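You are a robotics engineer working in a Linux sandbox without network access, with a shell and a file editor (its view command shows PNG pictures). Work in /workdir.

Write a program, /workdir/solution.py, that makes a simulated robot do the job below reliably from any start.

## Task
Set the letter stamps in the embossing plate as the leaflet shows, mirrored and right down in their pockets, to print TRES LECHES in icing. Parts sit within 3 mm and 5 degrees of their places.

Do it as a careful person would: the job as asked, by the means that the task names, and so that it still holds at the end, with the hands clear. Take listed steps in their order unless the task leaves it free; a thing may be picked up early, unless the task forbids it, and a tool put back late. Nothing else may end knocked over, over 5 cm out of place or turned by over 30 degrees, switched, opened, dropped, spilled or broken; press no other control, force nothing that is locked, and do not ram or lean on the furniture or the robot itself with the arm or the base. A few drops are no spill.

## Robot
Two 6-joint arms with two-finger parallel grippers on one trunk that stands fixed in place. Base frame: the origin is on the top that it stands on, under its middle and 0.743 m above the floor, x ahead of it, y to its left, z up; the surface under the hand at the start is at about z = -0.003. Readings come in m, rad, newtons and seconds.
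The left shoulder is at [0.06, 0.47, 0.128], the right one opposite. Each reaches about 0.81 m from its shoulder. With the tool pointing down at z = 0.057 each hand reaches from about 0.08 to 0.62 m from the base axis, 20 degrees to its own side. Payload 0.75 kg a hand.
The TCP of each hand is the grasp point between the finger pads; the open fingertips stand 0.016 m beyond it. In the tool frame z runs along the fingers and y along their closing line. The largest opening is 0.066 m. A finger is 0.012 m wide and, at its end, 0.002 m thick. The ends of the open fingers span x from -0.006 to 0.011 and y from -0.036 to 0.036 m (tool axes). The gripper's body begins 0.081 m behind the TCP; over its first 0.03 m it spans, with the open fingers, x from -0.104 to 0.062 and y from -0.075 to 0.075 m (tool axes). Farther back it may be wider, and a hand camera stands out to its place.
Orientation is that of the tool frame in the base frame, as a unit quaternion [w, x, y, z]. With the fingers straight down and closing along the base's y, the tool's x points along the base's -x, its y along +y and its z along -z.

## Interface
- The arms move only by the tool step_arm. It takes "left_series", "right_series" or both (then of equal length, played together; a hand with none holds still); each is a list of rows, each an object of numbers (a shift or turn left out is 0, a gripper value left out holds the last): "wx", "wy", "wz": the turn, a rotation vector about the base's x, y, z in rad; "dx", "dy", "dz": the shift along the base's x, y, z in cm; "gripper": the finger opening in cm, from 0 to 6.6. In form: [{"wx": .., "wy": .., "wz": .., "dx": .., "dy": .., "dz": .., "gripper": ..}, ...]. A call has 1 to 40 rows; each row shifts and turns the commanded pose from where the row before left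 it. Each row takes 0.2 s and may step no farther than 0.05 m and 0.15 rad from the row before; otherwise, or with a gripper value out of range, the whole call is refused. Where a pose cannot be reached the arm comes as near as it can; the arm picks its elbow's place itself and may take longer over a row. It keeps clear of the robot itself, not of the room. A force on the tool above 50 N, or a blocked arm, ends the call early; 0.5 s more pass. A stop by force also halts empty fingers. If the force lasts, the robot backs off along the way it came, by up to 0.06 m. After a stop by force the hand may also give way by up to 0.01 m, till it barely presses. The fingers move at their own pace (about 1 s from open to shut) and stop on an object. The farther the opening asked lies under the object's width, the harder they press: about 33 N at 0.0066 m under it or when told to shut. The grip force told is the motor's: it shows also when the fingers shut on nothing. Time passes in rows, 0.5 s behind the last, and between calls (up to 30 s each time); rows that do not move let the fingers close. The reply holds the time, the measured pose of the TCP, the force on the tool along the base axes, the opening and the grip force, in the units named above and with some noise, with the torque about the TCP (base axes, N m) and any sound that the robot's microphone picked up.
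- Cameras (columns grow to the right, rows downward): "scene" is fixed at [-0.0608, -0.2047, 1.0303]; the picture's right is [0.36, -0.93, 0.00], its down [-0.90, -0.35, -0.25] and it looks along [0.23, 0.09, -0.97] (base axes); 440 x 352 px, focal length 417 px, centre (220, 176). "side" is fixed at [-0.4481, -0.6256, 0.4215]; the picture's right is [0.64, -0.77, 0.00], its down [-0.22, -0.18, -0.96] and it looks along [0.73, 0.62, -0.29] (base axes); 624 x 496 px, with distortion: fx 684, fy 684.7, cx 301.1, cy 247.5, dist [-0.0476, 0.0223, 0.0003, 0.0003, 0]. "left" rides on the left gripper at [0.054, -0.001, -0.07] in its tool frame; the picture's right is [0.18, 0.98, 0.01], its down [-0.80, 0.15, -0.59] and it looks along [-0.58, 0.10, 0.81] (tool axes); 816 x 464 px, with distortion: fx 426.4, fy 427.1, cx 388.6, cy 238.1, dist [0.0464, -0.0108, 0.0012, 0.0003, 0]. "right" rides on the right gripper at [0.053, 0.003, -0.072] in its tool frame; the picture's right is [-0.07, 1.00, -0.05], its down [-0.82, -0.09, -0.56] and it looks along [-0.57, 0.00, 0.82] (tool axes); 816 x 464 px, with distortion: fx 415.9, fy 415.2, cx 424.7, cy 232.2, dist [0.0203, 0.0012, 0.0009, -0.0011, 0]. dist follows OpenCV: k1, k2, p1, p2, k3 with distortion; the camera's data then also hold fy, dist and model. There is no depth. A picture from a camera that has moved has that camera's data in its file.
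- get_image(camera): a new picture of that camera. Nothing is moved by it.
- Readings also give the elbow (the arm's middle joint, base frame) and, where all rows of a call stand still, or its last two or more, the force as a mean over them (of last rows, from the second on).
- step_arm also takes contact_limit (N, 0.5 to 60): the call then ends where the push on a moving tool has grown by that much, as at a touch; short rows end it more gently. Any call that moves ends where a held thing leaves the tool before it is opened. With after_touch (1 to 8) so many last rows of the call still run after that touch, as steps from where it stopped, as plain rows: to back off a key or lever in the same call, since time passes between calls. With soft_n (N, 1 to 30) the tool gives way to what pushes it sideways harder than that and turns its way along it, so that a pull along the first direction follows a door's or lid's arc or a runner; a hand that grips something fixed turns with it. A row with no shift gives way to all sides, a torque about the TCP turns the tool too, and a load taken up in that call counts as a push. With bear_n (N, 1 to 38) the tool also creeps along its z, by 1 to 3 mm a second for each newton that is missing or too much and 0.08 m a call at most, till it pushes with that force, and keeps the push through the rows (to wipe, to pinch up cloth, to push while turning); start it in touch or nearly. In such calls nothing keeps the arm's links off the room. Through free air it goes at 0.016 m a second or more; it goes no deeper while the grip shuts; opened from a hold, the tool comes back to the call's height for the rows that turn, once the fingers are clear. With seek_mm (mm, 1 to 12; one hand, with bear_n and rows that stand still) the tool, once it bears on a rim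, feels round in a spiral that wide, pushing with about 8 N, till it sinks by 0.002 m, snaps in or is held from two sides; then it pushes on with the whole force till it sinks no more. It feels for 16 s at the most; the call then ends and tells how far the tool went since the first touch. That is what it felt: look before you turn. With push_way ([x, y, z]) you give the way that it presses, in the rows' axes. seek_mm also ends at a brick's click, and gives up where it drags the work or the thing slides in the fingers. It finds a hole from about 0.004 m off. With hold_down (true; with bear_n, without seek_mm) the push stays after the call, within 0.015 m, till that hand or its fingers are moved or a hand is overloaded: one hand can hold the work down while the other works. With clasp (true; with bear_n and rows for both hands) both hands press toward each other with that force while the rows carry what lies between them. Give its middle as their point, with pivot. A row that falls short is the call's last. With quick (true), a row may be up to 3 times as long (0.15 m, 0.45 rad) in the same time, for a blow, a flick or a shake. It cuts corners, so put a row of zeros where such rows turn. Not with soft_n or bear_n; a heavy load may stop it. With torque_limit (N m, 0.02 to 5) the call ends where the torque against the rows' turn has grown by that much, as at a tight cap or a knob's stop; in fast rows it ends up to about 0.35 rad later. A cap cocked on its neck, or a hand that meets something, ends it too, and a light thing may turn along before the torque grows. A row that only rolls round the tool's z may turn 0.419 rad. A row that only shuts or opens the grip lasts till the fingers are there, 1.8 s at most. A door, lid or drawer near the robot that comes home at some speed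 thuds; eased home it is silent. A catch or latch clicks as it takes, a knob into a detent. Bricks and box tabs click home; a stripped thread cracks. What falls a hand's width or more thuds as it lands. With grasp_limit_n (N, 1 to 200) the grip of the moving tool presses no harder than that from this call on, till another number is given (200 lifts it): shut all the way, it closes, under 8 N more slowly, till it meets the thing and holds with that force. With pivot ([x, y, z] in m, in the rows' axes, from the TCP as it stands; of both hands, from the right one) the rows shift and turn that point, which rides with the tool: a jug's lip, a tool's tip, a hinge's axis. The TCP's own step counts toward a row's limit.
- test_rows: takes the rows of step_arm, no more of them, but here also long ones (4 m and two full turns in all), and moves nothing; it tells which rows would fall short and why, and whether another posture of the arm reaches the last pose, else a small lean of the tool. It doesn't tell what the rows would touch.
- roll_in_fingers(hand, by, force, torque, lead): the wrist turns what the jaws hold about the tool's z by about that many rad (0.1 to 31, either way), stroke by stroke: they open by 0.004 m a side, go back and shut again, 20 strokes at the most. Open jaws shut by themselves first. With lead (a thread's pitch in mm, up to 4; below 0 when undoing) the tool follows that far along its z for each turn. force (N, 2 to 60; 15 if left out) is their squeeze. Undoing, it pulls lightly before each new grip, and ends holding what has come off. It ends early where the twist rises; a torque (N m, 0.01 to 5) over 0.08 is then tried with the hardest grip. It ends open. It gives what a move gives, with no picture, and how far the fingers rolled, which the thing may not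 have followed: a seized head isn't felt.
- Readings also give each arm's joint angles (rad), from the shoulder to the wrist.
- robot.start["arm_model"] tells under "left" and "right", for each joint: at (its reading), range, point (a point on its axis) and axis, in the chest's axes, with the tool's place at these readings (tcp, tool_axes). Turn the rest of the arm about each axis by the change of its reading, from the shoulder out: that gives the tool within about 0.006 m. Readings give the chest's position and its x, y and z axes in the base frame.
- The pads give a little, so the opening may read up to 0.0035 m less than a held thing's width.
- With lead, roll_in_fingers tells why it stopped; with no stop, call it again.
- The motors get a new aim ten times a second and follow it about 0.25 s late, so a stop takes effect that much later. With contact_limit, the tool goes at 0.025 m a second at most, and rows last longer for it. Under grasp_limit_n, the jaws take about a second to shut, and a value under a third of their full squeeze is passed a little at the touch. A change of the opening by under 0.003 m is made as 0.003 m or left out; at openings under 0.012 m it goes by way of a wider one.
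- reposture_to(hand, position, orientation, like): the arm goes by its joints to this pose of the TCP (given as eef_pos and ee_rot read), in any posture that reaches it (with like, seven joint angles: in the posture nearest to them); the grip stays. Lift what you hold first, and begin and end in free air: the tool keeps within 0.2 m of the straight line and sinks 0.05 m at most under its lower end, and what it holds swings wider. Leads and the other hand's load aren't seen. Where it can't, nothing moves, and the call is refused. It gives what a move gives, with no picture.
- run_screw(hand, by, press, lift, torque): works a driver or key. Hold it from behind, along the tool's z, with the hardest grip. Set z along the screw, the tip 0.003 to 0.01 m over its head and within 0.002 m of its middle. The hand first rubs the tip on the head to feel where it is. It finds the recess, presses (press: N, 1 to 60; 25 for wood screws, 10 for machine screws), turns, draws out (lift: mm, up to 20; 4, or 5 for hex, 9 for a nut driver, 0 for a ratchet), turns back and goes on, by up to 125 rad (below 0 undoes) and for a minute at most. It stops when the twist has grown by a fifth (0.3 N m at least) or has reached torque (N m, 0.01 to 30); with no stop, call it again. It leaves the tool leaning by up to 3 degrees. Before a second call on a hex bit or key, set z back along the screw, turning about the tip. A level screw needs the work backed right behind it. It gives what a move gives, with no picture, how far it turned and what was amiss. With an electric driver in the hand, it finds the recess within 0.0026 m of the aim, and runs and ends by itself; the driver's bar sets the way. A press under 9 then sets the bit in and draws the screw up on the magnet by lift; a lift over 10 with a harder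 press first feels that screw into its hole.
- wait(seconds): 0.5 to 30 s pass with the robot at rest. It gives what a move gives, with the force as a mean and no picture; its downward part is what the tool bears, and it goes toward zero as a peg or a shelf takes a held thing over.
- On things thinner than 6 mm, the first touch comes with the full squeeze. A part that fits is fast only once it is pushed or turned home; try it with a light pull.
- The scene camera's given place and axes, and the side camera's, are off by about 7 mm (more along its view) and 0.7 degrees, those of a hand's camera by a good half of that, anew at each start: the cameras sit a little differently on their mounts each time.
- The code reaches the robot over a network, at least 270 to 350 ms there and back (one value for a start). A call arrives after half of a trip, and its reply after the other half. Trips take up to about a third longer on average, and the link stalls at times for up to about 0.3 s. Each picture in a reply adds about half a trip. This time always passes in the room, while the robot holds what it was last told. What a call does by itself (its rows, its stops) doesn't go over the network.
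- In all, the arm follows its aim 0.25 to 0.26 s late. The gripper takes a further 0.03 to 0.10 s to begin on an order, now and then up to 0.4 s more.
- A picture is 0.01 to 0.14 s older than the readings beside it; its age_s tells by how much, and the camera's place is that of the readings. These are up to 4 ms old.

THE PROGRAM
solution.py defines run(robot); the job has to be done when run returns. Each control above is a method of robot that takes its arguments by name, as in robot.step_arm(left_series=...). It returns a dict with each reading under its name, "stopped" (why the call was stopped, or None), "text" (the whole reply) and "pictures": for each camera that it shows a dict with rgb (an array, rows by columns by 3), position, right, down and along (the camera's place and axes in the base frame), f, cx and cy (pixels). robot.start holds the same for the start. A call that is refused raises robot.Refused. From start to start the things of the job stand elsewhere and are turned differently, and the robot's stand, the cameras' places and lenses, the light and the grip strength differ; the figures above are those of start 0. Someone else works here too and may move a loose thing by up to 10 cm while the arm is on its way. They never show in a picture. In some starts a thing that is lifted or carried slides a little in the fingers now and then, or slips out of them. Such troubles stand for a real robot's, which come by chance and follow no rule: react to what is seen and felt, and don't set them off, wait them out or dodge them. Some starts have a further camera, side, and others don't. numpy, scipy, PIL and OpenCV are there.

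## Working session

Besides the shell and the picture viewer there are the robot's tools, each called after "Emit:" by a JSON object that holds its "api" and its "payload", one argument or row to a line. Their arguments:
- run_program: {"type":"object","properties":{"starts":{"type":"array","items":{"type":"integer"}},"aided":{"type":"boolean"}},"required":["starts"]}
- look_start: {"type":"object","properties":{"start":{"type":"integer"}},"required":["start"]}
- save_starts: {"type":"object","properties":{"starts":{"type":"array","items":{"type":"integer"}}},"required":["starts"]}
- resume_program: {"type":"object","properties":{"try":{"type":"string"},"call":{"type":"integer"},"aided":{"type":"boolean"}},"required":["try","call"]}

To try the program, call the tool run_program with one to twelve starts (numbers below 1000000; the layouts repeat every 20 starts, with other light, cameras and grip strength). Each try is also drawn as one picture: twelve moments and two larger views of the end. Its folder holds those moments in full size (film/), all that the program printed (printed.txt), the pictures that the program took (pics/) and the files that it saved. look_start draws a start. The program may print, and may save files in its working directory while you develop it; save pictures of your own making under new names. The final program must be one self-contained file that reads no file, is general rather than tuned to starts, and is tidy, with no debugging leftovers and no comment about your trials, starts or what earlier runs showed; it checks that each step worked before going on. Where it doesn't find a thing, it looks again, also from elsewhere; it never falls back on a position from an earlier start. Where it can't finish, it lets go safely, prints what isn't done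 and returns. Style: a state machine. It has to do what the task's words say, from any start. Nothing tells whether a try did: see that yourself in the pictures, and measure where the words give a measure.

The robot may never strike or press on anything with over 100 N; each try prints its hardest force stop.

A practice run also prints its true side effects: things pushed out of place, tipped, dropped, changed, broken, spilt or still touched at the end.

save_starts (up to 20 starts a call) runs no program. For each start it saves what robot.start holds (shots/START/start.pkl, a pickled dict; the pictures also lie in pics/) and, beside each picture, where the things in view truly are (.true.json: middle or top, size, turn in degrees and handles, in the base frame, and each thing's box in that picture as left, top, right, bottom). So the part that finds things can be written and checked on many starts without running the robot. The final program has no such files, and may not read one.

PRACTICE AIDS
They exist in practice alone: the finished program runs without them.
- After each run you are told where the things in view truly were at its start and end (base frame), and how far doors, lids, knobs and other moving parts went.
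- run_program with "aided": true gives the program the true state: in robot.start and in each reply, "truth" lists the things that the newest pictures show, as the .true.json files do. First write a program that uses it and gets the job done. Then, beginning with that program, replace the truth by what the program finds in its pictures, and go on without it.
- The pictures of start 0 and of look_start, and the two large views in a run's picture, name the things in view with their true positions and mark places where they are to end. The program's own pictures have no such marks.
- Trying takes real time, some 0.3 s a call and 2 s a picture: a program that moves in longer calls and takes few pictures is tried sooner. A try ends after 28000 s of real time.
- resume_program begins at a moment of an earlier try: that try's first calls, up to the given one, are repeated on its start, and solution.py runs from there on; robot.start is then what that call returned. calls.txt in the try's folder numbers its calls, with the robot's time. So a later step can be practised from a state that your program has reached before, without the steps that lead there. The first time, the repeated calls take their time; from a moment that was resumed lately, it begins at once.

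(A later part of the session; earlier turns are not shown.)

View /workdir/v/resurvey.png

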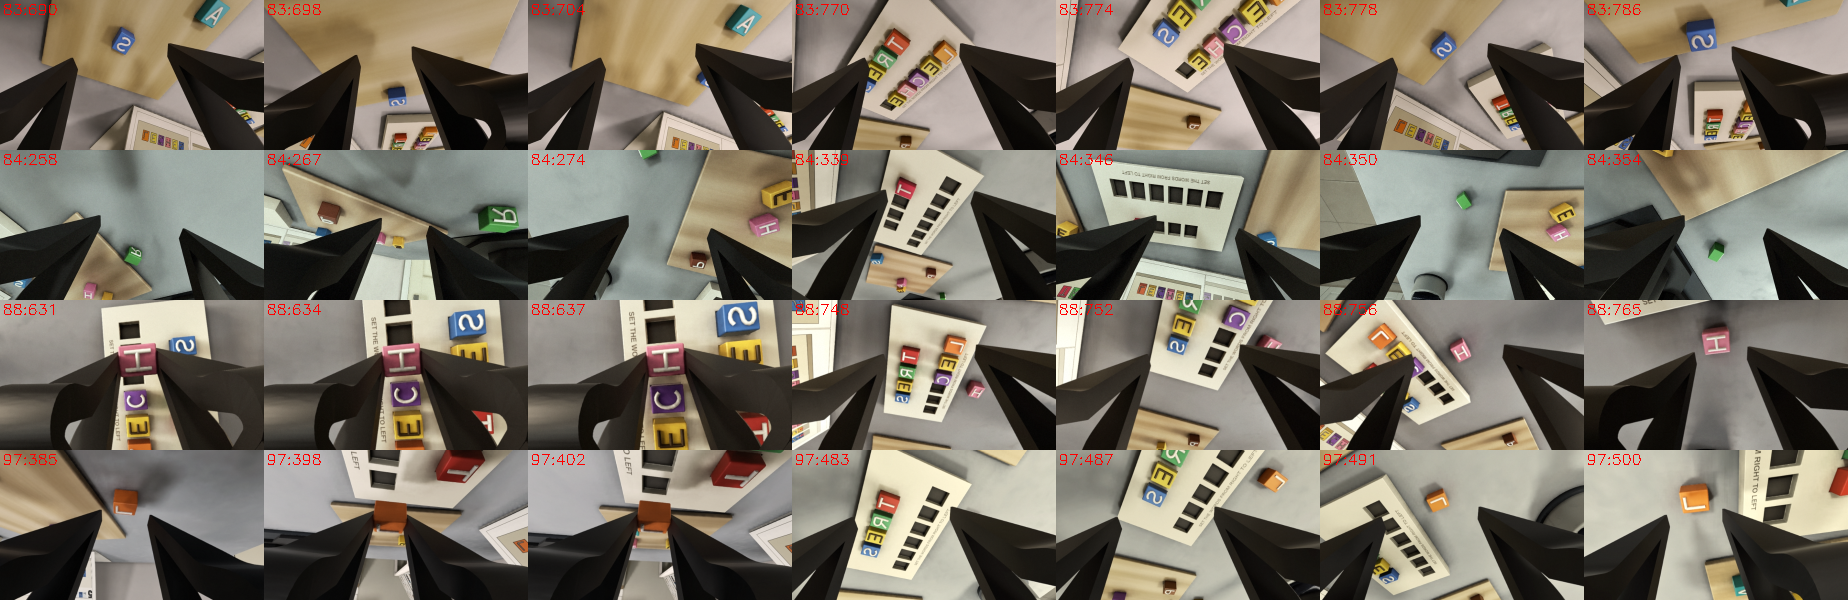

